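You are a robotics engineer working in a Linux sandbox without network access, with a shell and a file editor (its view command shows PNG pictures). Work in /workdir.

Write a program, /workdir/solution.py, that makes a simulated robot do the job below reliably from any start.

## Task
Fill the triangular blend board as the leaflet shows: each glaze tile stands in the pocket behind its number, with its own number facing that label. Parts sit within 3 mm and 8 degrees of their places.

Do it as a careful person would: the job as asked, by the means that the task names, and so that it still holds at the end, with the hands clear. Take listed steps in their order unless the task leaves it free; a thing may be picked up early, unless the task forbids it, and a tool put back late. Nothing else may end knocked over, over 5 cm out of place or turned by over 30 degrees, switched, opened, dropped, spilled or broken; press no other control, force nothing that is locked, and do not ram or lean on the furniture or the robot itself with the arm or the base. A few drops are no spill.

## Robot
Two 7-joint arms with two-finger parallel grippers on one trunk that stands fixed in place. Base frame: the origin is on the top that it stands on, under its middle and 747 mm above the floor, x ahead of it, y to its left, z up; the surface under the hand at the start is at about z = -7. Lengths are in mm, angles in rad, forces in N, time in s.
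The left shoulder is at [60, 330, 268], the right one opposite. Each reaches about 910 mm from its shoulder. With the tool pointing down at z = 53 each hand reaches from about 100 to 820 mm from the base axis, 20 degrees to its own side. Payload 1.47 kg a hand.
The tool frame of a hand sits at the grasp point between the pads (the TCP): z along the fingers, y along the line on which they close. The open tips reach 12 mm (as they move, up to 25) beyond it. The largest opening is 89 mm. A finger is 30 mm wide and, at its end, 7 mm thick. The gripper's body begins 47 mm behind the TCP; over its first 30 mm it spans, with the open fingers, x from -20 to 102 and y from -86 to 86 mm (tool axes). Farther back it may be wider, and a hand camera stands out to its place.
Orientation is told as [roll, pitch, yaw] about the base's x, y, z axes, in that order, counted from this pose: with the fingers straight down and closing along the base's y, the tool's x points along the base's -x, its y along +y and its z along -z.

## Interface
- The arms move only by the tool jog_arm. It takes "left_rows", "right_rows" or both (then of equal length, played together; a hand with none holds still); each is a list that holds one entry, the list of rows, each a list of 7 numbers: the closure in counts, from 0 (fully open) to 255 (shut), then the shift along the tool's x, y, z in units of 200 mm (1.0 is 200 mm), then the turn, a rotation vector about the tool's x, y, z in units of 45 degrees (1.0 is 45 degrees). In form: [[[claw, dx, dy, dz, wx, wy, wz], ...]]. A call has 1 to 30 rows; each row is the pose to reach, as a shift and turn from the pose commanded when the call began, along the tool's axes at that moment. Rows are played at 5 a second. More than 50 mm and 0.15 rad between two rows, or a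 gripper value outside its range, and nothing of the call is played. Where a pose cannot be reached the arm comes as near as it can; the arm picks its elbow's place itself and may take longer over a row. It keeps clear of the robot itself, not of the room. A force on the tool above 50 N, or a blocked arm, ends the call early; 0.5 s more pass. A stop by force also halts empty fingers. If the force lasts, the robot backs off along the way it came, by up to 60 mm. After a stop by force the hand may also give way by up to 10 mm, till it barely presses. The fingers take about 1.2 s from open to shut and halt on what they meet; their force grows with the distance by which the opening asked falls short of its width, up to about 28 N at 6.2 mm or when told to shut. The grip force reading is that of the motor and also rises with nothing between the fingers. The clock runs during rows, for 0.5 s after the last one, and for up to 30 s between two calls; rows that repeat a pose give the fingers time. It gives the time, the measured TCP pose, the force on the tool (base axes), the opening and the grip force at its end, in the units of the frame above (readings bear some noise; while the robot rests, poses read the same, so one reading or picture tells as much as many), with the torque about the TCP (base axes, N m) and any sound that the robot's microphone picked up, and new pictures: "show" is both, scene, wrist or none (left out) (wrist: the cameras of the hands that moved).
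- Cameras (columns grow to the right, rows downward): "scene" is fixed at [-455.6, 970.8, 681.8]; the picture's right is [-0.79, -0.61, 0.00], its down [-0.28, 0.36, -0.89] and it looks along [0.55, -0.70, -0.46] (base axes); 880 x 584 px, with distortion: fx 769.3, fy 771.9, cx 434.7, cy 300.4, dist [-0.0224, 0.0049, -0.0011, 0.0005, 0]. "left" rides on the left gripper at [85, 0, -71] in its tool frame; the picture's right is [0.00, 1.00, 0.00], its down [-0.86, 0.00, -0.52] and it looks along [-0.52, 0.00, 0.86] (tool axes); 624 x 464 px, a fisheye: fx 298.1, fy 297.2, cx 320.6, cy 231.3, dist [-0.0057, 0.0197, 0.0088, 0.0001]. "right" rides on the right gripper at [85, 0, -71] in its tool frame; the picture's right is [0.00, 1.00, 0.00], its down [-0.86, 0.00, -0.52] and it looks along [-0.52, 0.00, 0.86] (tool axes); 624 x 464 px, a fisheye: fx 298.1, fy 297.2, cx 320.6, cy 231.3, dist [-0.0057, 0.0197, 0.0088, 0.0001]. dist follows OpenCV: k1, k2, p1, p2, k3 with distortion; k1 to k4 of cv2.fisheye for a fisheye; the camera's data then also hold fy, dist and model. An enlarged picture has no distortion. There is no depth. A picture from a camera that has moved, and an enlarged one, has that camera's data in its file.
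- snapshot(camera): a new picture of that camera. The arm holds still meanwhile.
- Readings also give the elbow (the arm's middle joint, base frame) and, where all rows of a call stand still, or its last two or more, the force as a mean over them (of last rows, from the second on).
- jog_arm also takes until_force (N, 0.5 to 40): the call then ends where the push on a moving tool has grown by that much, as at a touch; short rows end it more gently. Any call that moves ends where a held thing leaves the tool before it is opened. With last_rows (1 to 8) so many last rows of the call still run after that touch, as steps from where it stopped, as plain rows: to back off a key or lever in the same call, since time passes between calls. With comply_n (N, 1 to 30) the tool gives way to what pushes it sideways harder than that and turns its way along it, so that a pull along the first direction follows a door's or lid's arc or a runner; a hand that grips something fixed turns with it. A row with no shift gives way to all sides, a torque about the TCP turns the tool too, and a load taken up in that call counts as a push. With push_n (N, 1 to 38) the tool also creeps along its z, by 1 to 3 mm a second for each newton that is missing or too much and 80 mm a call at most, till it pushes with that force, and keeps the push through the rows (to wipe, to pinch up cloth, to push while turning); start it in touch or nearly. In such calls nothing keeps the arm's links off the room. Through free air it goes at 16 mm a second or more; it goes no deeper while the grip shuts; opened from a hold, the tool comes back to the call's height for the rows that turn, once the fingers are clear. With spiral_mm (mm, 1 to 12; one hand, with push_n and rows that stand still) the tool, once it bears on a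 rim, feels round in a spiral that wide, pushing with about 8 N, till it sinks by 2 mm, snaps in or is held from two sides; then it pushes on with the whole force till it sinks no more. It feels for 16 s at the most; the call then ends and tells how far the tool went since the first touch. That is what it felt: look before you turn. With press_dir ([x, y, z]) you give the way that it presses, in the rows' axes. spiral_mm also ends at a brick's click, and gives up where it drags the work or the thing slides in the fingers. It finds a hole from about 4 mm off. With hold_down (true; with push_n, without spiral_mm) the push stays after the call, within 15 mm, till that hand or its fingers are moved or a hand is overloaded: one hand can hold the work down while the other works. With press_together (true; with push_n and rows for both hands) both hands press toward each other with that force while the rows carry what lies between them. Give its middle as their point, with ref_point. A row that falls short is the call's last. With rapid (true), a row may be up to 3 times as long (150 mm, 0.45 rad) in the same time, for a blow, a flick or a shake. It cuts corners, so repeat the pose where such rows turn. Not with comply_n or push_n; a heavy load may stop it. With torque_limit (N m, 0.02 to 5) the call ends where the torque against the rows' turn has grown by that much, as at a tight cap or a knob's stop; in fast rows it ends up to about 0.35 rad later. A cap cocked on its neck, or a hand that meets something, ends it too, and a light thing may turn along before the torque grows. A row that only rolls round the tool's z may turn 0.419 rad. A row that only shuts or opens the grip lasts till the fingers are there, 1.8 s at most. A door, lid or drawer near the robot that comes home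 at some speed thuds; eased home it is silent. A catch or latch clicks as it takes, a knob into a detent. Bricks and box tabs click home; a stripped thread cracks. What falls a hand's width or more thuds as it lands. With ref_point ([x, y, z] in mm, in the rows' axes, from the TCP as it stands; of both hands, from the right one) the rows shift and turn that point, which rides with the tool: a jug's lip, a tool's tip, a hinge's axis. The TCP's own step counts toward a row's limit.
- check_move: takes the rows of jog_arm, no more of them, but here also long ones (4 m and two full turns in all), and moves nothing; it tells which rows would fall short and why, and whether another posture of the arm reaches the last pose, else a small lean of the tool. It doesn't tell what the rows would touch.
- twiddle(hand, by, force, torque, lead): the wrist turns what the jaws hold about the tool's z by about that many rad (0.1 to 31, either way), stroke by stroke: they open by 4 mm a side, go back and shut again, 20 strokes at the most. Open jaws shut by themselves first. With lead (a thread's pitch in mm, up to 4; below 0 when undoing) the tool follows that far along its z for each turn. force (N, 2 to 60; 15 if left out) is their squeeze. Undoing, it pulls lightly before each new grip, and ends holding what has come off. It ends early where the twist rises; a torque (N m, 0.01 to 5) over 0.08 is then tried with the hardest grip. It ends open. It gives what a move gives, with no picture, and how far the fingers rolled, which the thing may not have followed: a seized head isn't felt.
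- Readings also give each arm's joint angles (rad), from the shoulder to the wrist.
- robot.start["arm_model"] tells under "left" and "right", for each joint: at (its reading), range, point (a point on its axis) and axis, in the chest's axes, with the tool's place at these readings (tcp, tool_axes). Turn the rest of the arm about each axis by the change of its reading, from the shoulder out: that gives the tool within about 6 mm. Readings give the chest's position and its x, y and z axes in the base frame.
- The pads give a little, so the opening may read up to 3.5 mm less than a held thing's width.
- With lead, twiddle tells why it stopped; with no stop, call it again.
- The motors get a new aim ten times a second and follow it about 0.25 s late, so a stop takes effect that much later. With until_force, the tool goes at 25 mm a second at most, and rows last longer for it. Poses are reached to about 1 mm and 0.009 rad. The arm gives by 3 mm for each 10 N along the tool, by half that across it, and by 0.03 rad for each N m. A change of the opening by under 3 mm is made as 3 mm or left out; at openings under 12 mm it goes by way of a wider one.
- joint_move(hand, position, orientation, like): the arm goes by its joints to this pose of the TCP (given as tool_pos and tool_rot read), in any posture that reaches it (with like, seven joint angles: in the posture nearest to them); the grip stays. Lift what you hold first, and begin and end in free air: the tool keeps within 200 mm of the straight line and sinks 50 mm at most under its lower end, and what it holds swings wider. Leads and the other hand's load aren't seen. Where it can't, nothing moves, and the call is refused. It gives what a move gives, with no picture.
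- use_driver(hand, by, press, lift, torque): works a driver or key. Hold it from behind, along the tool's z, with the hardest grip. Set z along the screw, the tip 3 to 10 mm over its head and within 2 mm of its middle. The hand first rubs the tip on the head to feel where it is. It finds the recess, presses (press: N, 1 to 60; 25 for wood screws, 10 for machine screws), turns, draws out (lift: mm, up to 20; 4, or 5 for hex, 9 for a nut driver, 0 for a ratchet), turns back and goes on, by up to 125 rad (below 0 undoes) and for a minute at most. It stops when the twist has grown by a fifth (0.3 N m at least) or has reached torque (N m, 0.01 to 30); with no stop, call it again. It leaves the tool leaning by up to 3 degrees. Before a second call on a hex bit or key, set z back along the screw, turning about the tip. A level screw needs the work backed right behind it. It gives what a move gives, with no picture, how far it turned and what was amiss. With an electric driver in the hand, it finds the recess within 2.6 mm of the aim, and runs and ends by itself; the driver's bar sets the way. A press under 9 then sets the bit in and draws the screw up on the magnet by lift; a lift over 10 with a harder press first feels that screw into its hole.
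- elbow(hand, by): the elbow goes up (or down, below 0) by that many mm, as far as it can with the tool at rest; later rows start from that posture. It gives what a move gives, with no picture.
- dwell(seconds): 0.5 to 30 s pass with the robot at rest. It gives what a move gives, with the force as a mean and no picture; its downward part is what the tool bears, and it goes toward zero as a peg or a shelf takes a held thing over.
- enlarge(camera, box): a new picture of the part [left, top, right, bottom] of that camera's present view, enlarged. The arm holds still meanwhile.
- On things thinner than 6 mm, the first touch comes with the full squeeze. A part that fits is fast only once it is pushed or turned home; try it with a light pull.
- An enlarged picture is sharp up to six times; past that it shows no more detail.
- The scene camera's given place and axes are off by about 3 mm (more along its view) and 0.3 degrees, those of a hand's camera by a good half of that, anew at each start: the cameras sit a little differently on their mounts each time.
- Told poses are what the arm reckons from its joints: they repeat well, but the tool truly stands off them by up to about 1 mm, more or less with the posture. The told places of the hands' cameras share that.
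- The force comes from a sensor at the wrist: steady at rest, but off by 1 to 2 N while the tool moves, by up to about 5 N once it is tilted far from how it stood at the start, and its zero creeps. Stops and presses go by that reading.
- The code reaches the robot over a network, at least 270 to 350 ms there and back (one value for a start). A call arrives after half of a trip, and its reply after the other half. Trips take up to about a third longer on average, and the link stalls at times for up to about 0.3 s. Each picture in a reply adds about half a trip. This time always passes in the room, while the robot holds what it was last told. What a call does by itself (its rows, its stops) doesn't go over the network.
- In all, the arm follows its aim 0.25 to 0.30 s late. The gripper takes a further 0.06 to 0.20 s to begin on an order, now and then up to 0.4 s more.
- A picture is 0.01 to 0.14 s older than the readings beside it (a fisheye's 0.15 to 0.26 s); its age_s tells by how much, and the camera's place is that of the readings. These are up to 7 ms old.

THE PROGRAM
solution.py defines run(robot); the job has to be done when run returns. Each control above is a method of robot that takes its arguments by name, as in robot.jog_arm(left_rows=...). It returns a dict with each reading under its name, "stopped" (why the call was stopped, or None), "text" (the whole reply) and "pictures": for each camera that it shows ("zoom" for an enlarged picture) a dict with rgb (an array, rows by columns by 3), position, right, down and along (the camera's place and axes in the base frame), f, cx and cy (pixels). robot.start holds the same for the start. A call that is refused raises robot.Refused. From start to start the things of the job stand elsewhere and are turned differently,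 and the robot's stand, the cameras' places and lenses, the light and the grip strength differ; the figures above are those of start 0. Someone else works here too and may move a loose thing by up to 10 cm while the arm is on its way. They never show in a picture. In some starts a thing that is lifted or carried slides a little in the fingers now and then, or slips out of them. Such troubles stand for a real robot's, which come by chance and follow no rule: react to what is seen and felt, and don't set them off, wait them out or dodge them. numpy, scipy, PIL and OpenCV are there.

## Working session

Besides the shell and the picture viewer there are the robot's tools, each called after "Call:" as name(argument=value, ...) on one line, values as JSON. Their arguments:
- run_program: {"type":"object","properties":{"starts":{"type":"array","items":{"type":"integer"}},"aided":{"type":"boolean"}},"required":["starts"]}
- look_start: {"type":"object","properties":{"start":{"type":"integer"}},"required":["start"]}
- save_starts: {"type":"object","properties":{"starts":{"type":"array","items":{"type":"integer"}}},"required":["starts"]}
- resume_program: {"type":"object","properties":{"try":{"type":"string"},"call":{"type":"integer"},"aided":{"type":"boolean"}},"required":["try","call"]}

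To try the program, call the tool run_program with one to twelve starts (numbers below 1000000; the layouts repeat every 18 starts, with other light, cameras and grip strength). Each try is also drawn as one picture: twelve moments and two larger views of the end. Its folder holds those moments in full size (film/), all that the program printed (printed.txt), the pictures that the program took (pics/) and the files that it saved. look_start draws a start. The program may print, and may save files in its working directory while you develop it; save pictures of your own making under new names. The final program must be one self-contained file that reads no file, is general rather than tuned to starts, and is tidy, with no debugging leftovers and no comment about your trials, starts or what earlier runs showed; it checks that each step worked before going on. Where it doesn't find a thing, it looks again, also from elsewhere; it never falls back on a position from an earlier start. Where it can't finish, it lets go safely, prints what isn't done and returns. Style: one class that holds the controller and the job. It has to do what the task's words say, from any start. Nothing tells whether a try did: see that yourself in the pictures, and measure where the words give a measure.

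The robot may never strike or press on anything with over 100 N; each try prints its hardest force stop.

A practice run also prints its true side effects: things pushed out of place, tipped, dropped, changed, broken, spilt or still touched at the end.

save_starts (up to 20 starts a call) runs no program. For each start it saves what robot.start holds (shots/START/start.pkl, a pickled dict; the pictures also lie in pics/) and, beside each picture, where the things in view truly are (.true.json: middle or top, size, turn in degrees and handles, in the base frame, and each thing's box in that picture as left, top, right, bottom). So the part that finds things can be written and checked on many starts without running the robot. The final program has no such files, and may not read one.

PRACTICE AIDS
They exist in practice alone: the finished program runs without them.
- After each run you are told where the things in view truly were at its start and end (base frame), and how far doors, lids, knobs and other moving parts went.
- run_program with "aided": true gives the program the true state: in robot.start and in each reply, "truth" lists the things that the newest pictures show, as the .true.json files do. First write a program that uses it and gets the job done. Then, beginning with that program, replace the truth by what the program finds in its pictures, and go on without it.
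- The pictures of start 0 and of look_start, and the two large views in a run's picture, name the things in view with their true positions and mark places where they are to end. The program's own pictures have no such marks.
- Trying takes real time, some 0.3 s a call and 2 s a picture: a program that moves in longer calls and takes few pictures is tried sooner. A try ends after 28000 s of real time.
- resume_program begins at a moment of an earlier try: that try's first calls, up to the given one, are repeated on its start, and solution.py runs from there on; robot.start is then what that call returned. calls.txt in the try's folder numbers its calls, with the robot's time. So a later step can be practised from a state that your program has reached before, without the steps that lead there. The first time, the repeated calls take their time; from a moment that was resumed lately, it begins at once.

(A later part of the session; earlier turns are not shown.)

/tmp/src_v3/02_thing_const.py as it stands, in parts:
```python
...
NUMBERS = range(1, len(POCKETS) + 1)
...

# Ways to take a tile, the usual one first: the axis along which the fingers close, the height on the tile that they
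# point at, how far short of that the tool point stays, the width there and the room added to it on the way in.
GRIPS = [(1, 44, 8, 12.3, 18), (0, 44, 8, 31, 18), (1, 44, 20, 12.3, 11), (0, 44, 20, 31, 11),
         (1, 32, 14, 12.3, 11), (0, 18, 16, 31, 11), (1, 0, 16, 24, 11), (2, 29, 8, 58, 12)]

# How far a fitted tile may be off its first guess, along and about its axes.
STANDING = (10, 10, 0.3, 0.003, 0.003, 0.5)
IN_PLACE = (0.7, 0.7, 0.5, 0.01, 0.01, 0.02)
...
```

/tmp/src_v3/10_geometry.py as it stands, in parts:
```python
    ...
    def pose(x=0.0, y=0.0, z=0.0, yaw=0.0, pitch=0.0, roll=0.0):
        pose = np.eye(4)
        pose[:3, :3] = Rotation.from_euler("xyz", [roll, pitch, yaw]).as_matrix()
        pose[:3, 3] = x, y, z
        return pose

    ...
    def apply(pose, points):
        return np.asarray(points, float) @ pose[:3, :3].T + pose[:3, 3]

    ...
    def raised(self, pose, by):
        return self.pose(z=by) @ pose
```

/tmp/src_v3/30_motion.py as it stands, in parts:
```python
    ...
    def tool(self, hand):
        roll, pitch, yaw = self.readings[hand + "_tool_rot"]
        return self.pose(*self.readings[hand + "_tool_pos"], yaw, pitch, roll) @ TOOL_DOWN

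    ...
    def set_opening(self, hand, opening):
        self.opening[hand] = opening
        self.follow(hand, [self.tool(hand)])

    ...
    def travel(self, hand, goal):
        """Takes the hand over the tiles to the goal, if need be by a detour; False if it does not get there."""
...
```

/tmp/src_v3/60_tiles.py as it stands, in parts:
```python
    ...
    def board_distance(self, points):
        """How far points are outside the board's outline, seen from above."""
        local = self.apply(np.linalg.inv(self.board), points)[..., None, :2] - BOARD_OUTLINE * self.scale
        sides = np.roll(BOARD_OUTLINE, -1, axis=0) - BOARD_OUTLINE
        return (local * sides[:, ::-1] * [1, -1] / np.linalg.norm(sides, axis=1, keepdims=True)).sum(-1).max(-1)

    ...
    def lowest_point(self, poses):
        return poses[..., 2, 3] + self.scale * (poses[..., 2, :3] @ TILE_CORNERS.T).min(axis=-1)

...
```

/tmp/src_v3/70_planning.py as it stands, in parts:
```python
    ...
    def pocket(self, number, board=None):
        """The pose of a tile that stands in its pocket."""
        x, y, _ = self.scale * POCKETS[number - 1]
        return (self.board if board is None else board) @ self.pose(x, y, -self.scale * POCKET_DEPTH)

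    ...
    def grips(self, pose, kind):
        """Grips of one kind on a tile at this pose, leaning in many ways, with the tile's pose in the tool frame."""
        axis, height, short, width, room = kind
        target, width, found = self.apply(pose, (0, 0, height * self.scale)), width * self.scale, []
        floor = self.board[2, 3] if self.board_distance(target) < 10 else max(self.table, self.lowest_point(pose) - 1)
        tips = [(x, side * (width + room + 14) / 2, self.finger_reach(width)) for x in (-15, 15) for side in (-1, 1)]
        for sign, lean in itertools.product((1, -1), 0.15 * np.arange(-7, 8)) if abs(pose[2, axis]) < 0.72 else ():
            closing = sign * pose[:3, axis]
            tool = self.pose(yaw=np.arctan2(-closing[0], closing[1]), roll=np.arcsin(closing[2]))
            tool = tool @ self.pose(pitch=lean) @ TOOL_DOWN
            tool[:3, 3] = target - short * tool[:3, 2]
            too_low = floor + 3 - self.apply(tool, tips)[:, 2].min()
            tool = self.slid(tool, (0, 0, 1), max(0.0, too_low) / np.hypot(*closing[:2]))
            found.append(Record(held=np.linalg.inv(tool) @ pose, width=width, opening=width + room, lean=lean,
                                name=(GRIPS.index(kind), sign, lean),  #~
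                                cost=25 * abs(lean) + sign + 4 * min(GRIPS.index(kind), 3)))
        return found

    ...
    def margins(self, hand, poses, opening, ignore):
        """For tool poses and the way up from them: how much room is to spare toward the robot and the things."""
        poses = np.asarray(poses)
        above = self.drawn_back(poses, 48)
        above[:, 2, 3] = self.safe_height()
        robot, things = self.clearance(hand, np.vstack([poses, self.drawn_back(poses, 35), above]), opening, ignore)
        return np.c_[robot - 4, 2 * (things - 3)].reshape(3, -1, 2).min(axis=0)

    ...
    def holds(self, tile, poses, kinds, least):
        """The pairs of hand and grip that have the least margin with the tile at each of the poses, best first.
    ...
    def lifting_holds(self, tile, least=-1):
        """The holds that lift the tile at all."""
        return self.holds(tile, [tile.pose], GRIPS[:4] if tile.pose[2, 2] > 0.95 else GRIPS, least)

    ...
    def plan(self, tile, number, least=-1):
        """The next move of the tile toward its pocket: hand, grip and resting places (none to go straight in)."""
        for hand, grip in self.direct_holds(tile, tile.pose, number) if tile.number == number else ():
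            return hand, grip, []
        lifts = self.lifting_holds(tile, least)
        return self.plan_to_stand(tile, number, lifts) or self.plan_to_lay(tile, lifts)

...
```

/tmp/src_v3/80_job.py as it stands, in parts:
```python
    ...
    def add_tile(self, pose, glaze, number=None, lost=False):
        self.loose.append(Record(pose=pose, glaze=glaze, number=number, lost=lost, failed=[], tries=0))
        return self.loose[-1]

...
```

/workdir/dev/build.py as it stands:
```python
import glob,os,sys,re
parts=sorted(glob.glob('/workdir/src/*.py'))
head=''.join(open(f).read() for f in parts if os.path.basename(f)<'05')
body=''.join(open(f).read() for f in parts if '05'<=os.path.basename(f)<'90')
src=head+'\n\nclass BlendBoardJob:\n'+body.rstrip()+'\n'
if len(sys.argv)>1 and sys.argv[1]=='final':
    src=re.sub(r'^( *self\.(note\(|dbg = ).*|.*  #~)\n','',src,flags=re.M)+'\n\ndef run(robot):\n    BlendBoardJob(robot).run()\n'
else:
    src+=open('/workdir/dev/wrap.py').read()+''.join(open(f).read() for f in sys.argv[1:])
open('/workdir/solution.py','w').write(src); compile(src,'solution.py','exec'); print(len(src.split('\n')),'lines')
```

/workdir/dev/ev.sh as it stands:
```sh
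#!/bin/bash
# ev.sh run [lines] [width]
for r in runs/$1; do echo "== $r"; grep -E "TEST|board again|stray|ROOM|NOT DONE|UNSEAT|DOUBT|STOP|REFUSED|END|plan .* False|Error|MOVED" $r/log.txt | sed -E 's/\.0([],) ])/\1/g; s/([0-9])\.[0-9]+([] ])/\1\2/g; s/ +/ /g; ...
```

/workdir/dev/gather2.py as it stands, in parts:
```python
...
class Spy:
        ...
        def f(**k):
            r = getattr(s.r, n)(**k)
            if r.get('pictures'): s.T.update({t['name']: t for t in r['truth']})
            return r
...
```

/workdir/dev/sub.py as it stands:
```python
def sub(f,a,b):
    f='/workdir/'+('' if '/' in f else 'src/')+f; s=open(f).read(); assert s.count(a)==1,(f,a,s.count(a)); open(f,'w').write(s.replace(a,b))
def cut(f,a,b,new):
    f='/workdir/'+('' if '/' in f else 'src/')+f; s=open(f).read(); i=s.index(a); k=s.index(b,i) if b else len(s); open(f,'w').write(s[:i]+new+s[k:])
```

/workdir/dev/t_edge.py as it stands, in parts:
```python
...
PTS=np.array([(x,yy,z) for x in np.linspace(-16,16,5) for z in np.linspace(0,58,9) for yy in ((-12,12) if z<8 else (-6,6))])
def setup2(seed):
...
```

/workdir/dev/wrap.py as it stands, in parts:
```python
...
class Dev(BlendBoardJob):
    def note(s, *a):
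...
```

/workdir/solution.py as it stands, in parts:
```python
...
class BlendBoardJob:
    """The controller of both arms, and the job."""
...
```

Call:
run_program(starts=[118,119,120,121,122,123,124,125,126])

```text
start 118: the program ran to its end; ended at 945 s after 517 calls; force stops 0; side effects: none; picture: runs/031_start118/film.png
truly, at the start (base frame, mm): number one tile middle [339.0, 271.0, 26.0], turned -96.0 degrees; number two tile middle [341.0, -401.0, 26.0], turned -67.0 degrees; number three tile middle [480.0, 241.0, 26.0], turned -93.0 degrees; number four tile middle [115.0, -56.0, 26.0], turned -107.0 degrees; number five tile middle [285.0, 285.0, 27.0], turned -108.0 degrees; number six tile middle [485.0, -119.0, 27.0], turned -94.0 degrees; number seven tile middle [146.0, 206.0, 26.0], turned 139.0 degrees; number eight tile middle [399.0, 274.0, 26.0], turned -77.0 degrees; number nine tile middle [360.0, 345.0, 26.0], turned -78.0 degrees; number ten tile middle [315.0, -285.0, 26.0], turned -88.0 degrees; number eleven tile middle [375.0, -227.0, 27.0], turned 121.0 degrees; number twelve tile middle [318.0, 469.0, 26.0], turned -58.0 degrees; number thirteen tile middle [389.0, 439.0, 26.0], turned -69.0 degrees; number fourteen tile middle [108.0, -213.0, 26.0], turned -104.0 degrees; number fifteen tile middle [252.0, -193.0, 27.0], turned -117.0 degrees; leaflet middle [635.0, -1.0, 129.0], turned -89.0 degrees
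truly, at the end (base frame, mm): number one tile middle [466.0, 33.0, 49.0], turned -94.0 degrees; number two tile middle [415.0, 66.0, 49.0], turned -93.0 degrees; number three tile middle [411.0, 7.0, 49.0], turned -94.0 degrees; number four tile middle [365.0, 99.0, 49.0], turned -94.0 degrees; number five tile middle [361.0, 41.0, 49.0], turned -94.0 degrees; number six tile middle [357.0, -19.0, 49.0], turned -94.0 degrees; number seven tile middle [315.0, 133.0, 49.0], turned -94.0 degrees; number eight tile middle [310.0, 73.0, 49.0], turned -94.0 degrees; number nine tile middle [307.0, 14.0, 48.0], turned -93.0 degrees; number ten tile middle [303.0, -45.0, 48.0], turned -94.0 degrees; number eleven tile middle [264.0, 166.0, 49.0], turned -94.0 degrees; number twelve tile middle [261.0, 106.0, 49.0], turned -94.0 degrees; number thirteen tile middle [256.0, 47.0, 49.0], turned -94.0 degrees; number fourteen tile middle [253.0, -12.0, 49.0], turned -94.0 degrees; number fifteen tile middle [249.0, -71.0, 49.0], turned -93.0 degrees; blend board middle [357.0, 41.0, 11.0], turned -94.0 degrees
All tiles are in their pockets.

start 119: the program ran to its end; ended at 1105 s after 612 calls; force stops 0; side effects: none; picture: runs/031_start119/film.png
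truly, at the start (base frame, mm): number one tile middle [318.0, 266.0, 20.0], turned -96.0 degrees; number two tile middle [179.0, -292.0, 20.0], turned -77.0 degrees; number three tile middle [378.0, 287.0, 20.0], turned -74.0 degrees; number four tile middle [213.0, -171.0, 21.0], turned -67.0 degrees; number five tile middle [193.0, 386.0, 21.0], turned -107.0 degrees; number six tile middle [391.0, -169.0, 21.0], turned -53.0 degrees; number seven tile middle [176.0, 227.0, 20.0], turned -84.0 degrees; number eight tile middle [501.0, 315.0, 20.0], turned -75.0 degrees; number nine tile middle [350.0, 340.0, 20.0], turned -134.0 degrees; number ten tile middle [344.0, -238.0, 20.0], turned -122.0 degrees; number eleven tile middle [463.0, -247.0, 21.0], turned -80.0 degrees; number twelve tile middle [139.0, 426.0, 20.0], turned -89.0 degrees; number thirteen tile middle [259.0, 290.0, 20.0], turned -89.0 degrees; number fourteen tile middle [292.0, -169.0, 21.0], turned 90.0 degrees; number fifteen tile middle [341.0, -181.0, 21.0], turned -87.0 degrees; blend board middle [378.0, 51.0, 5.0], turned -88.0 degrees
truly, at the end (base frame, mm): number one tile middle [484.0, 54.0, 42.0], turned -88.0 degrees; number two tile middle [431.0, 81.0, 42.0], turned -88.0 degrees; number three tile middle [433.0, 23.0, 42.0], turned -88.0 degrees; number four tile middle [380.0, 109.0, 43.0], turned -89.0 degrees; number five tile middle [381.0, 51.0, 43.0], turned -88.0 degrees; number six tile middle [383.0, -7.0, 43.0], turned -88.0 degrees; number seven tile middle [329.0, 137.0, 42.0], turned -88.0 degrees; number eight tile middle [329.0, 79.0, 42.0], turned -88.0 degrees; number nine tile middle [331.0, 21.0, 42.0], turned -88.0 degrees; number ten tile middle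 [333.0, -37.0, 42.0], turned -89.0 degrees; number eleven tile middle [277.0, 165.0, 43.0], turned -88.0 degrees; number twelve tile middle [278.0, 107.0, 42.0], turned -88.0 degrees; number thirteen tile middle [280.0, 49.0, 42.0], turned -88.0 degrees; number fourteen tile middle [280.0, -10.0, 43.0], turned -89.0 degrees; number fifteen tile middle [283.0, -68.0, 43.0], turned -88.0 degrees; blend board middle [378.0, 51.0, 5.0], turned -88.0 degrees
A tile has slipped out of the fingers.
All tiles are in their pockets.

start 120: the program ran to its end; ended at 1026 s after 558 calls; force stops 0; side effects: none; picture: runs/031_start120/film.png
truly, at the start (base frame, mm): number one tile middle [326.0, 285.0, 27.0], turned 100.0 degrees; number two tile middle [203.0, -276.0, 27.0], turned -95.0 degrees; number three tile middle [482.0, 246.0, 27.0], turned -116.0 degrees; number four tile middle [129.0, -119.0, 27.0], turned -111.0 degrees; number five tile middle [226.0, 382.0, 28.0], turned -17.0 degrees; number six tile middle [396.0, -134.0, 28.0], turned -82.0 degrees; number seven tile middle [276.0, 298.0, 27.0], turned -80.0 degrees; number eight tile middle [411.0, 314.0, 27.0], turned -112.0 degrees; number nine tile middle [429.0, 372.0, 27.0], turned -94.0 degrees; number ten tile middle [345.0, -229.0, 27.0], turned -90.0 degrees; number eleven tile middle [477.0, -213.0, 28.0], turned 24.0 degrees; number twelve tile middle [156.0, 433.0, 27.0], turned -113.0 degrees; number thirteen tile middle [382.0, 410.0, 27.0], turned -111.0 degrees; number fourteen tile middle [223.0, -211.0, 27.0], turned -71.0 degrees; number fifteen tile middle [397.0, -197.0, 28.0], turned -106.0 degrees; leaflet middle [646.0, 24.0, 129.0], turned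 -86.0 degrees
truly, at the end (base frame, mm): number one tile middle [482.0, 50.0, 49.0], turned -91.0 degrees; number two tile middle [431.0, 81.0, 49.0], turned -91.0 degrees; number three tile middle [430.0, 22.0, 49.0], turned -91.0 degrees; number four tile middle [381.0, 110.0, 50.0], turned -91.0 degrees; number five tile middle [379.0, 52.0, 50.0], turned -92.0 degrees; number six tile middle [378.0, -6.0, 50.0], turned -92.0 degrees; number seven tile middle [330.0, 141.0, 49.0], turned -91.0 degrees; number eight tile middle [329.0, 83.0, 49.0], turned -91.0 degrees; number nine tile middle [327.0, 25.0, 49.0], turned -91.0 degrees; number ten tile middle [326.0, -34.0, 49.0], turned -91.0 degrees; number eleven tile middle [279.0, 171.0, 50.0], turned -91.0 degrees; number twelve tile middle [278.0, 113.0, 49.0], turned -92.0 degrees; number thirteen tile middle [277.0, 55.0, 49.0], turned -91.0 degrees; number fourteen tile middle [275.0, -4.0, 50.0], turned -91.0 degrees; number fifteen tile middle [374.0, -72.0, 13.0], turned 37.0 degrees; blend board middle [376.0, 53.0, 12.0], turned -91.0 degrees
A tile has slipped out of the fingers.
Not done: tiles [15] are not in their pockets.

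start 121: the program ran to its end; ended at 1017 s after 588 calls; force stops 0; side effects: none; picture: runs/031_start121/film.png
truly, at the start (base frame, mm): number one tile middle [293.0, -30.0, 21.0], turned -41.0 degrees; number two tile middle [38.0, -542.0, 21.0], turned -81.0 degrees; number three tile middle [380.0, -67.0, 21.0], turned -87.0 degrees; number four tile middle [208.0, -497.0, 21.0], turned 131.0 degrees; number five tile middle [143.0, 86.0, 21.0], turned -158.0 degrees; number six tile middle [382.0, -474.0, 21.0], turned -69.0 degrees; number seven tile middle [87.0, -42.0, 21.0], turned -110.0 degrees; number eight tile middle [244.0, 11.0, 21.0], turned -85.0 degrees; number nine tile middle [377.0, 52.0, 20.0], turned -96.0 degrees; number ten tile middle [302.0, -551.0, 20.0], turned -108.0 degrees; number eleven tile middle [409.0, -553.0, 21.0], turned 27.0 degrees; number thirteen tile middle [209.0, 122.0, 21.0], turned -85.0 degrees; number fourteen tile middle [79.0, -482.0, 21.0], turned -131.0 degrees; number fifteen tile middle [338.0, -484.0, 21.0], turned -92.0 degrees; leaflet middle [574.0, -243.0, 136.0], turned -92.0 degrees; blend board middle [294.0, -256.0, 7.0], turned -92.0 degrees
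truly, at the end (base frame, mm): number one tile middle [395.0, -260.0, 42.0], turned -92.0 degrees; number two tile middle [347.0, -231.0, 42.0], turned -92.0 degrees; number three tile middle [345.0, -286.0, 42.0], turned -92.0 degrees; number four tile middle [299.0, -201.0, 42.0], turned -92.0 degrees; number five tile middle [298.0, -257.0, 42.0], turned -91.0 degrees; number six tile middle [296.0, -312.0, 42.0], turned -92.0 degrees; number seven tile middle [251.0, -172.0, 42.0], turned -92.0 degrees; number eight tile middle [250.0, -228.0, 42.0], turned -92.0 degrees; number nine tile middle [248.0, -284.0, 41.0], turned -92.0 degrees; number ten tile middle [247.0, -339.0, 41.0], turned -92.0 degrees; number eleven tile middle [204.0, -143.0, 42.0], turned -92.0 degrees; number twelve tile middle [202.0, -198.0, 42.0], turned -92.0 degrees; number thirteen tile middle [200.0, -253.0, 42.0], turned -92.0 degrees; number fourteen tile middle [199.0, -309.0, 42.0], turned -92.0 degrees; number fifteen tile middle [197.0, -365.0, 42.0], turned -92.0 degrees; blend board middle [294.0, -257.0, 7.0], turned -92.0 degrees
A tile has slipped out of the fingers.
All tiles are in their pockets.

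start 122: the program ran to its end; ended at 884 s after 520 calls; force stops 0; side effects: none; picture: runs/031_start122/film.png
truly, at the start (base frame, mm): number one tile middle [358.0, 179.0, 25.0], turned -100.0 degrees; number two tile middle [198.0, -480.0, 25.0], turned -59.0 degrees; number three tile middle [433.0, 139.0, 25.0], turned -80.0 degrees; number four tile middle [135.0, -190.0, 26.0], turned -58.0 degrees; number five tile middle [200.0, 266.0, 26.0], turned -120.0 degrees; number six tile middle [399.0, -257.0, 26.0], turned -85.0 degrees; number seven tile middle [148.0, 114.0, 25.0], turned 82.0 degrees; number eight tile middle [475.0, 193.0, 25.0], turned -70.0 degrees; number nine tile middle [453.0, 246.0, 25.0], turned 83.0 degrees; number ten tile middle [337.0, -280.0, 25.0], turned -124.0 degrees; number eleven tile middle [486.0, -284.0, 26.0], turned -94.0 degrees; number twelve tile middle [389.0, 376.0, 25.0], turned -95.0 degrees; number thirteen tile middle [264.0, 200.0, 25.0], turned -56.0 degrees; number fourteen tile middle [215.0, -300.0, 26.0], turned -9.0 degrees; number fifteen tile middle [421.0, -312.0, 26.0], turned -76.0 degrees; blend board middle [361.0, -63.0, 11.0], turned -92.0 degrees
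truly, at the end (base frame, mm): number one tile middle [463.0, -67.0, 47.0], turned -92.0 degrees; number two tile middle [415.0, -37.0, 47.0], turned -92.0 degrees; number three tile middle [413.0, -94.0, 47.0], turned -92.0 degrees; number four tile middle [367.0, -6.0, 47.0], turned -92.0 degrees; number five tile middle [365.0, -64.0, 47.0], turned -92.0 degrees; number six tile middle [362.0, -119.0, 47.0], turned -92.0 degrees; number seven tile middle [318.0, 24.0, 47.0], turned -92.0 degrees; number eight tile middle [316.0, -33.0, 47.0], turned -92.0 degrees; number nine tile middle [314.0, -90.0, 47.0], turned -92.0 degrees; number ten tile middle [312.0, -146.0, 47.0], turned -92.0 degrees; number eleven tile middle [269.0, 55.0, 48.0], turned -92.0 degrees; number twelve tile middle [267.0, -3.0, 47.0], turned -92.0 degrees; number thirteen tile middle [265.0, -60.0, 47.0], turned -92.0 degrees; number fourteen tile middle [262.0, -116.0, 47.0], turned -92.0 degrees; number fifteen tile middle [260.0, -173.0, 48.0], turned -92.0 degrees; blend board middle [361.0, -63.0, 11.0], turned -92.0 degrees
All tiles are in their pockets.

start 123: the program ran to its end; ended at 915 s after 554 calls; force stops 0; side effects: none; picture: runs/031_start123/film.png
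truly, at the start (base frame, mm): number one tile middle [374.0, 235.0, 27.0], turned -79.0 degrees; number two tile middle [325.0, -327.0, 26.0], turned -162.0 degrees; number three tile middle [324.0, 220.0, 27.0], turned -57.0 degrees; number four tile middle [203.0, -231.0, 27.0], turned -66.0 degrees; number five tile middle [179.0, 284.0, 27.0], turned 79.0 degrees; number six tile middle [476.0, -172.0, 27.0], turned -74.0 degrees; number seven tile middle [181.0, 151.0, 27.0], turned -2.0 degrees; number eight tile middle [491.0, 269.0, 26.0], turned -88.0 degrees; number nine tile middle [249.0, 298.0, 26.0], turned -93.0 degrees; number ten tile middle [428.0, -317.0, 26.0], turned -88.0 degrees; number eleven tile middle [486.0, -237.0, 27.0], turned -77.0 degrees; number twelve tile middle [175.0, 418.0, 27.0], turned -49.0 degrees; number thirteen tile middle [300.0, 371.0, 27.0], turned -92.0 degrees; number fourteen tile middle [202.0, -319.0, 27.0], turned -65.0 degrees; number fifteen tile middle [416.0, -213.0, 27.0], turned -46.0 degrees; blend board middle [391.0, 13.0, 11.0], turned -84.0 degrees
truly, at the end (base frame, mm): number one tile middle [500.0, 24.0, 50.0], turned -84.0 degrees; number two tile middle [445.0, 50.0, 49.0], turned -85.0 degrees; number three tile middle [450.0, -12.0, 50.0], turned -84.0 degrees; number four tile middle [388.0, 73.0, 50.0], turned -84.0 degrees; number five tile middle [395.0, 13.0, 50.0], turned -84.0 degrees; number six tile middle [401.0, -47.0, 50.0], turned -84.0 degrees; number seven tile middle [332.0, 98.0, 50.0], turned -84.0 degrees; number eight tile middle [339.0, 39.0, 49.0], turned -84.0 degrees; number nine tile middle [344.0, -22.0, 49.0], turned -84.0 degrees; number ten tile middle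 [351.0, -82.0, 49.0], turned -84.0 degrees; number eleven tile middle [276.0, 123.0, 50.0], turned -85.0 degrees; number twelve tile middle [283.0, 62.0, 50.0], turned -84.0 degrees; number thirteen tile middle [288.0, 2.0, 50.0], turned -84.0 degrees; number fourteen tile middle [294.0, -58.0, 50.0], turned -84.0 degrees; number fifteen tile middle [300.0, -119.0, 50.0], turned -84.0 degrees; blend board middle [391.0, 13.0, 11.0], turned -84.0 degrees
All tiles are in their pockets.

start 124: the program ran to its end; ended at 802 s after 471 calls; force stops 0; side effects: none; picture: runs/031_start124/film.png
truly, at the start (base frame, mm): number one tile middle [308.0, 476.0, 31.0], turned -158.0 degrees; number two tile middle [138.0, -151.0, 31.0], turned 165.0 degrees; number three tile middle [503.0, 358.0, 31.0], turned -90.0 degrees; number four tile middle [149.0, 80.0, 31.0], turned -45.0 degrees; number five tile middle [153.0, 470.0, 32.0], turned -101.0 degrees; number six tile middle [455.0, 128.0, 32.0], turned -99.0 degrees; number seven tile middle [254.0, 536.0, 31.0], turned -147.0 degrees; number eight tile middle [416.0, 495.0, 31.0], turned -104.0 degrees; number nine tile middle [373.0, 568.0, 31.0], turned -97.0 degrees; number ten tile middle [360.0, -74.0, 31.0], turned -104.0 degrees; number eleven tile middle [506.0, -6.0, 32.0], turned -89.0 degrees; number twelve tile middle [119.0, 585.0, 31.0], turned -121.0 degrees; number thirteen tile middle [266.0, 630.0, 31.0], turned 134.0 degrees; number fourteen tile middle [146.0, -47.0, 31.0], turned -91.0 degrees; number fifteen tile middle [301.0, -9.0, 32.0], turned -80.0 degrees; blend board middle [360.0, 246.0, 15.0], turned -89.0 degrees
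truly, at the end (base frame, mm): number one tile middle [473.0, 246.0, 55.0], turned -89.0 degrees; number two tile middle [418.0, 277.0, 55.0], turned -90.0 degrees; number three tile middle [419.0, 214.0, 55.0], turned -89.0 degrees; number four tile middle [363.0, 308.0, 55.0], turned -89.0 degrees; number five tile middle [364.0, 246.0, 55.0], turned -89.0 degrees; number six tile middle [365.0, 183.0, 55.0], turned -90.0 degrees; number seven tile middle [308.0, 339.0, 55.0], turned -90.0 degrees; number eight tile middle [309.0, 276.0, 55.0], turned -90.0 degrees; number nine tile middle [310.0, 213.0, 54.0], turned -90.0 degrees; number ten tile middle [310.0, 151.0, 54.0], turned -89.0 degrees; number eleven tile middle [253.0, 370.0, 56.0], turned -89.0 degrees; number twelve tile middle [254.0, 307.0, 55.0], turned -89.0 degrees; number thirteen tile middle [254.0, 244.0, 55.0], turned -90.0 degrees; number fourteen tile middle [254.0, 182.0, 55.0], turned -90.0 degrees; number fifteen tile middle [255.0, 119.0, 56.0], turned -90.0 degrees; blend board middle [360.0, 245.0, 15.0], turned -89.0 degrees
All tiles are in their pockets.

start 125: the program ran to its end; ended at 986 s after 540 calls; force stops 0; side effects: none; picture: runs/031_start125/film.png
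truly, at the start (base frame, mm): number one tile middle [350.0, 225.0, 23.0], turned -127.0 degrees; number two tile middle [365.0, -369.0, 22.0], turned -120.0 degrees; number three tile middle [413.0, 164.0, 23.0], turned -74.0 degrees; number four tile middle [179.0, -276.0, 23.0], turned -83.0 degrees; number five tile middle [173.0, 297.0, 23.0], turned -92.0 degrees; number six tile middle [480.0, -222.0, 23.0], turned -78.0 degrees; number seven tile middle [212.0, 203.0, 23.0], turned -81.0 degrees; number eight tile middle [462.0, 263.0, 22.0], turned -63.0 degrees; number nine tile middle [400.0, 282.0, 22.0], turned -92.0 degrees; number ten tile middle [329.0, -307.0, 22.0], turned -80.0 degrees; number eleven tile middle [414.0, -287.0, 23.0], turned -105.0 degrees; number twelve tile middle [308.0, 398.0, 23.0], turned -68.0 degrees; number thirteen tile middle [308.0, 332.0, 23.0], turned -83.0 degrees; number fourteen tile middle [284.0, -339.0, 23.0], turned -92.0 degrees; number fifteen tile middle [265.0, -251.0, 23.0], turned -116.0 degrees; blend board middle [363.0, -32.0, 7.0], turned -90.0 degrees
truly, at the end (base frame, mm): number one tile middle [473.0, -32.0, 45.0], turned -90.0 degrees; number two tile middle [419.0, -2.0, 45.0], turned -90.0 degrees; number three tile middle [420.0, -62.0, 45.0], turned -90.0 degrees; number four tile middle [367.0, 28.0, 46.0], turned -90.0 degrees; number five tile middle [367.0, -32.0, 46.0], turned -90.0 degrees; number six tile middle [367.0, -92.0, 46.0], turned -90.0 degrees; number seven tile middle [314.0, 57.0, 45.0], turned -90.0 degrees; number eight tile middle [314.0, -2.0, 45.0], turned -90.0 degrees; number nine tile middle [315.0, -63.0, 45.0], turned -90.0 degrees; number ten tile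 middle [314.0, -122.0, 45.0], turned -90.0 degrees; number eleven tile middle [261.0, 87.0, 46.0], turned -90.0 degrees; number twelve tile middle [261.0, 28.0, 45.0], turned -90.0 degrees; number thirteen tile middle [261.0, -33.0, 45.0], turned -90.0 degrees; number fourteen tile middle [262.0, -93.0, 46.0], turned -90.0 degrees; number fifteen tile middle [261.0, -153.0, 46.0], turned -90.0 degrees; blend board middle [363.0, -32.0, 7.0], turned -90.0 degrees
All tiles are in their pockets.

start 126: the program ran to its end; ended at 927 s after 512 calls; force stops 0; side effects: none; picture: runs/031_start126/film.png
truly, at the start (base frame, mm): number one tile middle [321.0, 283.0, 24.0], turned -89.0 degrees; number two tile middle [58.0, -190.0, 24.0], turned -64.0 degrees; number three tile middle [373.0, 230.0, 24.0], turned -72.0 degrees; number four tile middle [148.0, -166.0, 24.0], turned -55.0 degrees; number five tile middle [272.0, 361.0, 24.0], turned -67.0 degrees; number six tile middle [398.0, -157.0, 24.0], turned -109.0 degrees; number seven tile middle [240.0, 308.0, 24.0], turned 70.0 degrees; number eight tile middle [454.0, 270.0, 24.0], turned -118.0 degrees; number nine tile middle [459.0, 346.0, 23.0], turned -179.0 degrees; number ten tile middle [249.0, -212.0, 23.0], turned -75.0 degrees; number eleven tile middle [346.0, -254.0, 24.0], turned -56.0 degrees; number twelve tile middle [308.0, 458.0, 24.0], turned -92.0 degrees; number thirteen tile middle [242.0, 457.0, 24.0], turned -67.0 degrees; number fourteen tile middle [216.0, -307.0, 24.0], turned -84.0 degrees; number fifteen tile middle [336.0, -183.0, 24.0], turned -121.0 degrees; blend board middle [334.0, 49.0, 8.0], turned -96.0 degrees
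truly, at the end (base frame, mm): number one tile middle [444.0, 37.0, 47.0], turned -96.0 degrees; number two tile middle [394.0, 73.0, 47.0], turned -96.0 degrees; number three tile middle [387.0, 12.0, 47.0], turned -96.0 degrees; number four tile middle [345.0, 109.0, 47.0], turned -96.0 degrees; number five tile middle [337.0, 49.0, 47.0], turned -96.0 degrees; number six tile middle [332.0, -12.0, 47.0], turned -96.0 degrees; number seven tile middle [295.0, 145.0, 47.0], turned -96.0 degrees; number eight tile middle [287.0, 85.0, 47.0], turned -96.0 degrees; number nine tile middle [282.0, 25.0, 47.0], turned -96.0 degrees; number ten tile middle [274.0, -37.0, 47.0], turned -97.0 degrees; number eleven tile middle [245.0, 182.0, 48.0], turned -96.0 degrees; number twelve tile middle [238.0, 121.0, 47.0], turned -97.0 degrees; number thirteen tile middle [231.0, 60.0, 47.0], turned -96.0 degrees; number fourteen tile middle [225.0, 0.0, 47.0], turned -96.0 degrees; number fifteen tile middle [217.0, -60.0, 48.0], turned -96.0 degrees; blend board middle [334.0, 49.0, 8.0], turned -96.0 degrees
All tiles are in their pockets.
```

View /workdir/runs/031_start120/film.png

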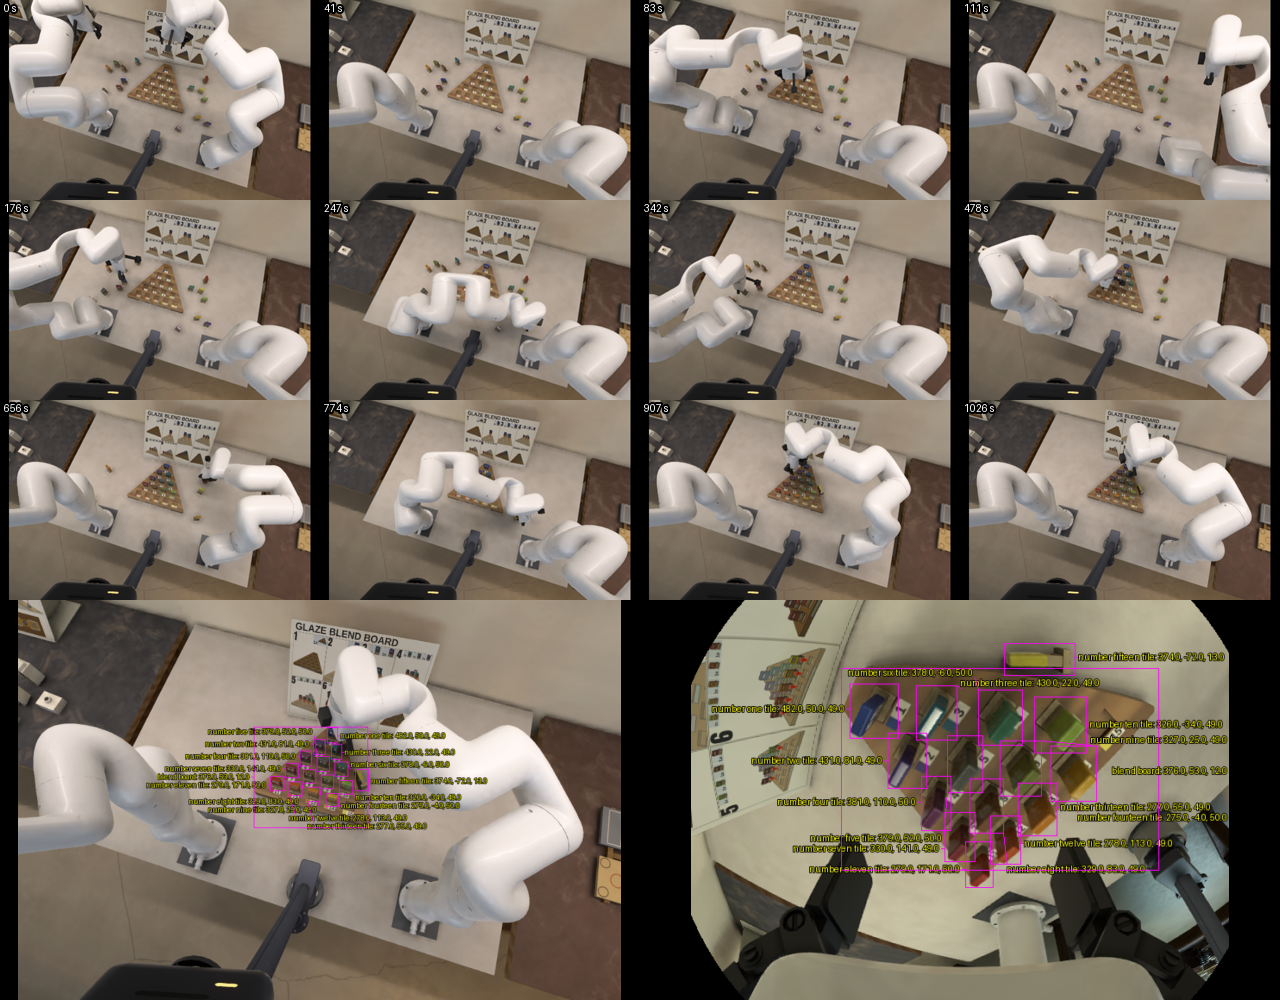

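```bash
cd /workdir && ls runs/031_start120/pics | tail -60 | grep png | tr '\n' ' '; tail -95 runs/031_start120/calls.txt | awk '{printf "%s:%s:%s ", $1,$2,$4}'; cat dev/t_edge.py
```

```text
493_zoom.png 495_zoom.png 502_zoom.png 514_zoom.png 519_zoom.png 529_zoom.png 533_zoom.png 536_zoom.png 540_zoom.png 543_zoom.png 547_zoom.png 550_zoom.png 553_zoom.png 557_zoom.png 560_zoom.png 563_zoom.png 566_zoom.png 569_zoom.png 574_zoom.png 577_zoom.png 580_zoom.png 583_zoom.png 586_zoom.png 590_zoom.png 593_zoom.png 596_zoom.png 600_zoom.png 603_zoom.png 607_zoom.png 610_zoom.png 464:827.1:enlarge 465:827.8:check_move 466:834.1:jog_arm 467:838.2:jog_arm 468:838.6:check_move 469:838.9:enlarge 470:840.6:jog_arm 471:843.2:jog_arm 472:844.9:jog_arm 473:845.2:check_move 474:846.9:jog_arm 475:847.2:check_move 476:849.2:jog_arm 477:849.5:check_move 478:855.6:jog_arm 479:856.0:enlarge 480:856.5:check_move 481:860.0:jog_arm 482:860.4:enlarge 483:860.9:check_move 484:863.6:jog_arm 485:864.0:enlarge 486:864.5:check_move 487:870.0:jog_arm 488:872.8:jog_arm 489:873.1:enlarge 490:873.6:check_move 491:876.6:jog_arm 492:876.9:enlarge 493:902.0:check_move 494:906.7:jog_arm 495:907.0:enlarge 496:907.6:check_move 497:911.1:jog_arm 498:911.4:enlarge 499:912.0:check_move 500:914.7:jog_arm 501:915.0:enlarge 502:915.6:check_move 503:921.1:jog_arm 504:923.8:jog_arm 505:924.1:enlarge 506:924.7:check_move 507:927.6:jog_arm 508:927.9:enlarge 509:933.6:check_move 510:938.5:jog_arm 511:938.8:enlarge 512:939.4:check_move 513:942.9:jog_arm 514:943.2:enlarge 515:943.8:check_move 516:946.5:jog_arm 517:946.9:enlarge 518:947.4:check_move 519:952.9:jog_arm 520:955.6:jog_arm 521:956.0:enlarge 522:956.5:check_move 523:959.4:jog_arm 524:959.8:enlarge 525:965.4:check_move 526:970.3:jog_arm 527:970.6:enlarge 528:971.2:check_move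 529:974.7:jog_arm 530:975.0:enlarge 531:975.6:check_move 532:978.3:jog_arm 533:978.6:enlarge 534:979.2:check_move 535:984.7:jog_arm 536:987.4:jog_arm 537:987.7:enlarge 538:988.3:check_move 539:991.2:jog_arm 540:991.5:enlarge 541:997.1:check_move 542:1002.0:jog_arm 543:1002.3:enlarge 544:1002.9:check_move 545:1006.4:jog_arm 546:1006.8:enlarge 547:1007.3:check_move 548:1010.0:jog_arm 549:1010.4:enlarge 550:1010.9:check_move 551:1016.4:jog_arm 552:1019.1:jog_arm 553:1019.5:enlarge 554:1020.0:check_move 555:1022.9:jog_arm 556:1023.3:enlarge 557:1024.3:check_move 558:1025.4:jog_arm from t_mc import *
import t_mc,lib
if len(sys.argv)>2: lib.GRIPS+=eval(sys.argv[2])
PTS=np.array([(x,yy,z) for x in np.linspace(-16,16,5) for z in np.linspace(0,58,9) for yy in ((-12,12) if z<8 else (-6,6))])
def setup2(seed):
    R=np.random.default_rng(seed); j,T=f(seed%18); n=int(R.integers(1,16)); j.note=lambda *a:None; j.working='left'
    j.seated=set(range(1,n)); j.glazes={k:np.ones(3) for k in NUMBERS}
    for k in range(n+1,16): j.add_tile(j.pose(*T[k]['centre'][:2],j.table,np.radians(T[k]['yaw'])),np.ones(3),k)
    for _ in range(100):
        att=[j.pose(roll=ON_FACE),j.pose(pitch=np.pi/2),np.eye(4)][R.choice(3,p=[.45,.45,.1])]; y=R.uniform(0,6.28)
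        a=j.pocket(n)[:2,3]; w=T[n]['centre'][:2]-a+R.normal(0,40,2); w/=np.linalg.norm(w)
        for r in range(20,400):
            p=j.pose(*a+r*w,0,y)@att@j.pose(z=-30); C=j.apply(p,j.scale*PTS)
            if j.board_distance(C).min()>0: break
        p=j.raised(p,j.table-j.lowest_point(p)); C=j.apply(p,j.scale*PTS)
        if all(j.tile_distance(q,C).min()>.5 for q in j.tile_poses()) and j.leaflet_distance(C).min()>0: break
    return j,n,j.add_tile(p,np.ones(3),n)
t_mc.setup=setup2
if __name__=='__main__':
    with Pool(2) as P:
        for i,(ok,l,k) in enumerate(P.imap(one,eval(sys.argv[1]))):
            if not ok or k>4 or len(sys.argv)>2: print(ok,l,flush=True)
```

```bash
cd /workdir/dev && cat > t_120.py <<'E'
from t_edge import *
j,T=f(12); j.note=print; j.working='right'; j.seated=set(range(1,15)); j.glazes={k:np.ones(3) for k in NUMBERS}
p=j.pose(374,-72,0,np.radians(37))@j.pose(pitch=np.pi/2)@j.pose(z=-29.3); p=j.raised(p,j.table-j.lowest_point(p)); t=j.add_tile(p,np.ones(3))
print(j.board_distance(j.apply(p,j.scale*PTS)).min(), j.board_distance(j.apply(p,[(0,0,0),(0,0,58)])))
for h,g in j.lifting_holds(t,-30)[:8]: print('  ',h,g.name,j.margins(h,[t.pose@np.linalg.inv(g.held)],g.opening,t))
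q=j.plan(t,15); print(q and (q[0],q[1].name,q[2][0][:3]))
E
python3 t_120.py
```

```text
6.534863030125791 [20.95 12.6 ]
   right (7, -1, np.float64(0.0)) [[111.3  -14.57]]
   right (7, 1, np.float64(0.0)) [[118.05 -14.57]]
   left (7, -1, np.float64(0.0)) [[157.73 -14.74]]
   right (7, 1, np.float64(1.05)) [[ 21.38 -12.01]]
   right (7, -1, np.float64(-0.15)) [[125.97 -15.79]]
   right (7, 1, np.float64(0.15)) [[ 91.15 -15.79]]
   left (7, -1, np.float64(-0.15)) [[169.1  -15.87]]
   right (7, 1, np.float64(0.8999999999999999)) [[ 26.59 -13.88]]
None
```

View /workdir/runs/031_start120/pics/540_zoom.png

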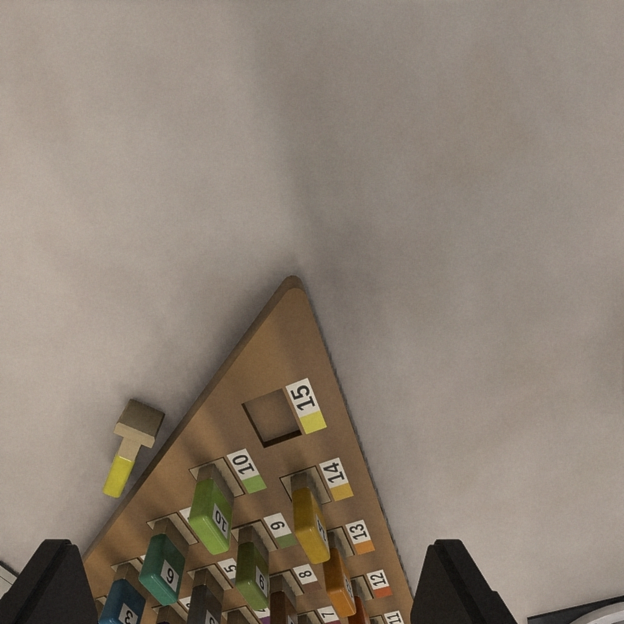

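```bash
cd /workdir/dev && python3 - <<'E'
from sub import *
cut('02_thing_const.py','# Ways to take a tile','# How far a fitted','''# Ways to take a tile, the usual one first: the axis along which the fingers close, the height on the tile that they
# point at, how far short of that and aside the tool point stays, the width there and the room added on the way in.
GRIPS = [(1, 44, 8, 0, 12.3, 18), (0, 44, 8, 0, 31, 18), (1, 44, 20, 0, 12.3, 11), (0, 44, 20, 0, 31, 11),
         (1, 32, 14, 0, 12.3, 11), (0, 18, 16, 0, 31, 11), (1, 0, 16, 0, 24, 11), (2, 29, 8, 0, 58, 12),
         (2, 29, 8, 8, 58, 12), (2, 29, 8, -8, 58, 12)]

''')
sub('70_planning.py','axis, height, short, width, room = kind','axis, height, short, aside, width, room = kind')
sub('70_planning.py','target - short * tool[:3, 2]\n','target - short * tool[:3, 2] + aside * tool[:3, 0]\n')
sub('dev/t_edge.py','if j.board_distance(C).min()>0: break','if j.board_distance(C).min()>gp: break')
sub('dev/t_edge.py','y=R.uniform(0,6.28)\n','y=R.uniform(0,6.28); gp=max(0,R.uniform(-10,10))\n')
E
python3 t_120.py; time timeout 570 python3 t_edge.py "range(400)"
```

```text
6.534863030125791 [20.95 12.6 ]
   right (8, -1, np.float64(0.0)) [[112.87   1.26]]
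   right (8, -1, np.float64(-0.15)) [[126.11  -0.13]]
   left (8, -1, np.float64(0.0)) [[160.12   1.1 ]]
   right (9, 1, np.float64(0.15)) [[89.77 -0.13]]
   left (8, -1, np.float64(-0.15)) [[171.31  -0.22]]
   right (8, -1, np.float64(-0.3)) [[129.11  -1.33]]
   right (9, 1, np.float64(0.3)) [[68.54 -1.33]]
   left (8, -1, np.float64(-0.3)) [[181.8   -1.49]]
('right', (8, -1, np.float64(0.0)), array([[  0.  ,  -0.86,   0.52, 134.55],
       [  0.  ,   0.52,   0.86,  27.22],
       [ -1.  ,   0.  ,   0.  ,  14.14]]))
False 39 t15 [ 283. -114.    8.] [-1.  0.  0.] bd 16 ld 242  7s
False 90 t10 [ 260. -105.   10.] [-1.  0.  0.] bd 15 ld 217  7s
False 313 t5 [215. 240.  14.] [-1.  0.  0.] bd 15 ld 310  8s
False 319 t14 [ 138. -341.    8.] [-1.  0.  0.] bd 20 ld 289  9s
real	5m45.548s
user	10m30.050s
sys	0m47.892s
```

```bash
cd /workdir/dev && cat > t_e2.py <<'E'
from t_edge import *
for s in (39,90,313,319):
    j,n,t=setup2(s); p=t.pose
    print(s,j.board_distance(j.apply(p,j.scale*PTS)).min(), j.board_distance(j.apply(p,[(0,0,0),(0,0,58)])))
    for h,g in j.lifting_holds(t,-30)[:4]: print('  ',h,g.name,j.margins(h,[t.pose@np.linalg.inv(g.held)],g.opening,t))
E
python3 t_e2.py
```

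```text
39 0.7820002513293076 [25.76  7.68]
   right (6, -1, np.float64(0.0)) [[ 73.88 -12.33]]
   left (6, -1, np.float64(0.0)) [[ 79.34 -12.46]]
   left (6, 1, np.float64(0.0)) [[102.91 -12.46]]
   right (6, -1, np.float64(0.15)) [[ 54.86 -12.55]]
90 0.20151551415590419 [24.25  7.15]
   right (9, -1, np.float64(0.0)) [[ 80.67 -14.59]]
   right (8, 1, np.float64(0.0)) [[ 57.84 -14.59]]
   left (8, 1, np.float64(0.0)) [[137.52 -14.71]]
   right (6, -1, np.float64(0.0)) [[ 42.42 -15.3 ]]
313 0.7170047724528104 [23.9   7.52]
   right (8, -1, np.float64(0.0)) [[ 29.98 -13.26]]
   right (9, 1, np.float64(0.0)) [[ 29.98 -13.26]]
   right (8, -1, np.float64(-0.15)) [[ 25.28 -13.87]]
   right (9, 1, np.float64(0.15)) [[ 25.31 -13.87]]
319 0.3042104616462211 [11.27 27.79]
   right (4, 1, np.float64(-0.75)) [[-21.09 -22.07]]
   right (2, 1, np.float64(-0.75)) [[-25.81 -17.88]]
   right (4, 1, np.float64(-0.8999999999999999)) [[-21.11 -24.93]]
   right (2, 1, np.float64(-0.8999999999999999)) [[-25.58 -25.1 ]]
```

```bash
cd /workdir/dev && python3 - <<'E'
from sub import *
sub('02_thing_const.py','(2, 29, 8, 8, 58, 12), (2, 29, 8, -8, 58, 12)','(2, 29, 8, 10, 58, 11), (2, 29, 8, -10, 58, 11)')
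E
python3 t_e2.py; cat > x_edge.py <<'E'
_seat = Dev.seat
def seat(s, hand, number):
    done = s.__dict__.setdefault('planted', set())
    if abs(s.first['left_tool_pos'][0] - SKIP) > .05 and number not in done and number in (4, 6, 7, 10, 11, 13, 15):
        done.add(number); a = s.pocket(number)[:3, 3]; w = (s.held.tile.pose[:3, 3] - a) * (1, 1, 0); w /= np.linalg.norm(w); want = s.rng.uniform(-5, 28)
        r = next(r for r in range(400) if s.board_distance(a + r * w) > want)
        if s.travel(hand, s.pose(*(r * w)[:2], 80) @ s.pocket(number) @ s.pose(yaw=s.rng.normal(0, .3)) @ np.linalg.inv(s.held.pose)):
            s.set_opening(hand, s.held.grip.opening); s.set_opening(hand, 0); s.note('TESTDROP'); s.offset = True; return False
    return _seat(s, hand, number)
Dev.seat = seat
def lifting_holds(s, tile, least=-1):
    if getattr(s, 'offset', False) and tile.pose[2, 2] < .9:
        s.offset = False; h = s.holds(tile, [tile.pose], GRIPS[8:], least)
        if h and s.rng.random() < .4: return h
    return BlendBoardJob.lifting_holds(s, tile, least)
Dev.lifting_holds = lifting_holds
SKIP = 0
E
cd .. && python3 dev/build.py
```

```text
39 0.7820002513293076 [25.76  7.68]
   right (8, -1, np.float64(0.0)) [[88.99 -9.83]]
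   right (9, 1, np.float64(0.0)) [[88.91 -9.83]]
   left (8, -1, np.float64(0.0)) [[150.3  -10.02]]
   left (9, 1, np.float64(0.0)) [[ 19.31 -10.02]]
90 0.20151551415590419 [24.25  7.15]
   right (9, -1, np.float64(0.0)) [[ 80.05 -10.47]]
   right (8, 1, np.float64(0.0)) [[ 58.25 -10.47]]
   left (8, 1, np.float64(0.0)) [[139.06 -10.68]]
   left (9, -1, np.float64(0.0)) [[ 13.65 -10.68]]
313 0.7170047724528104 [23.9   7.52]
   right (8, -1, np.float64(0.0)) [[29.26 -9.14]]
   right (9, 1, np.float64(0.0)) [[29.26 -9.14]]
   right (8, -1, np.float64(-0.15)) [[24.06 -9.87]]
   right (9, 1, np.float64(0.15)) [[24.09 -9.87]]
319 0.3042104616462211 [11.27 27.79]
   right (4, 1, np.float64(-0.75)) [[-21.09 -22.07]]
   right (2, 1, np.float64(-0.75)) [[-25.81 -17.88]]
   right (4, 1, np.float64(-0.8999999999999999)) [[-21.11 -24.93]]
   right (2, 1, np.float64(-0.8999999999999999)) [[-25.58 -25.1 ]]
1693 lines
```

Call:
run_program(starts=[120], aided=true)

```text
start 120: the program ran to its end; ended at 996 s after 556 calls; force stops 0; side effects: none; picture: runs/032_start120/film.png
truly, at the start (base frame, mm): number one tile middle [326.0, 285.0, 27.0], turned 100.0 degrees; number two tile middle [203.0, -276.0, 27.0], turned -95.0 degrees; number three tile middle [482.0, 246.0, 27.0], turned -116.0 degrees; number four tile middle [129.0, -119.0, 27.0], turned -111.0 degrees; number five tile middle [226.0, 382.0, 28.0], turned -17.0 degrees; number six tile middle [396.0, -134.0, 28.0], turned -82.0 degrees; number seven tile middle [276.0, 298.0, 27.0], turned -80.0 degrees; number eight tile middle [411.0, 314.0, 27.0], turned -112.0 degrees; number nine tile middle [429.0, 372.0, 27.0], turned -94.0 degrees; number ten tile middle [345.0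, -229.0, 27.0], turned -90.0 degrees; number eleven tile middle [477.0, -213.0, 28.0], turned 24.0 degrees; number twelve tile middle [156.0, 433.0, 27.0], turned -113.0 degrees; number thirteen tile middle [382.0, 410.0, 27.0], turned -111.0 degrees; number fourteen tile middle [223.0, -211.0, 27.0], turned -71.0 degrees; number fifteen tile middle [397.0, -197.0, 28.0], turned -106.0 degrees; leaflet middle [646.0, 24.0, 129.0], turned -86.0 degrees
truly, at the end (base frame, mm): number one tile middle [482.0, 50.0, 49.0], turned -92.0 degrees; number two tile middle [431.0, 81.0, 49.0], turned -91.0 degrees; number three tile middle [430.0, 22.0, 49.0], turned -91.0 degrees; number four tile middle [380.0, 110.0, 50.0], turned -91.0 degrees; number five tile middle [380.0, 53.0, 50.0], turned -91.0 degrees; number six tile middle [378.0, -5.0, 50.0], turned -91.0 degrees; number seven tile middle [330.0, 141.0, 49.0], turned -91.0 degrees; number eight tile middle [329.0, 83.0, 49.0], turned -91.0 degrees; number nine tile middle [327.0, 25.0, 49.0], turned -91.0 degrees; number ten tile middle [326.0, -34.0, 49.0], turned -92.0 degrees; number eleven tile middle [280.0, 172.0, 50.0], turned -92.0 degrees; number twelve tile middle [278.0, 113.0, 49.0], turned -91.0 degrees; number thirteen tile middle [277.0, 54.0, 49.0], turned -91.0 degrees; number fourteen tile middle [275.0, -4.0, 50.0], turned -91.0 degrees; number fifteen tile middle [274.0, -62.0, 50.0], turned -91.0 degrees; blend board middle [376.0, 53.0, 12.0], turned -91.0 degrees
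A tile has slipped out of the fingers.
All tiles are in their pockets.
```

```bash
cd /workdir && dev/ev.sh 032_start120 20 200; python3 dev/build.py dev/x_edge.py
```

```text
== runs/032_start120
[366] STOP row 3 (right hand): the held thing left the tool [476.3, -214, 152]
[382] stray [([483, -275, 8], 0.98), ([483, -275, 8], 1)] TRUE [('t11', [483, -274, 7], 97)]
[382] plan 11 None False right 1 1 -0 [ 466 -250 11] -0 [150. 52 -1]
[556] END cpu 35 seated 15 BAD {}
1710 lines
```

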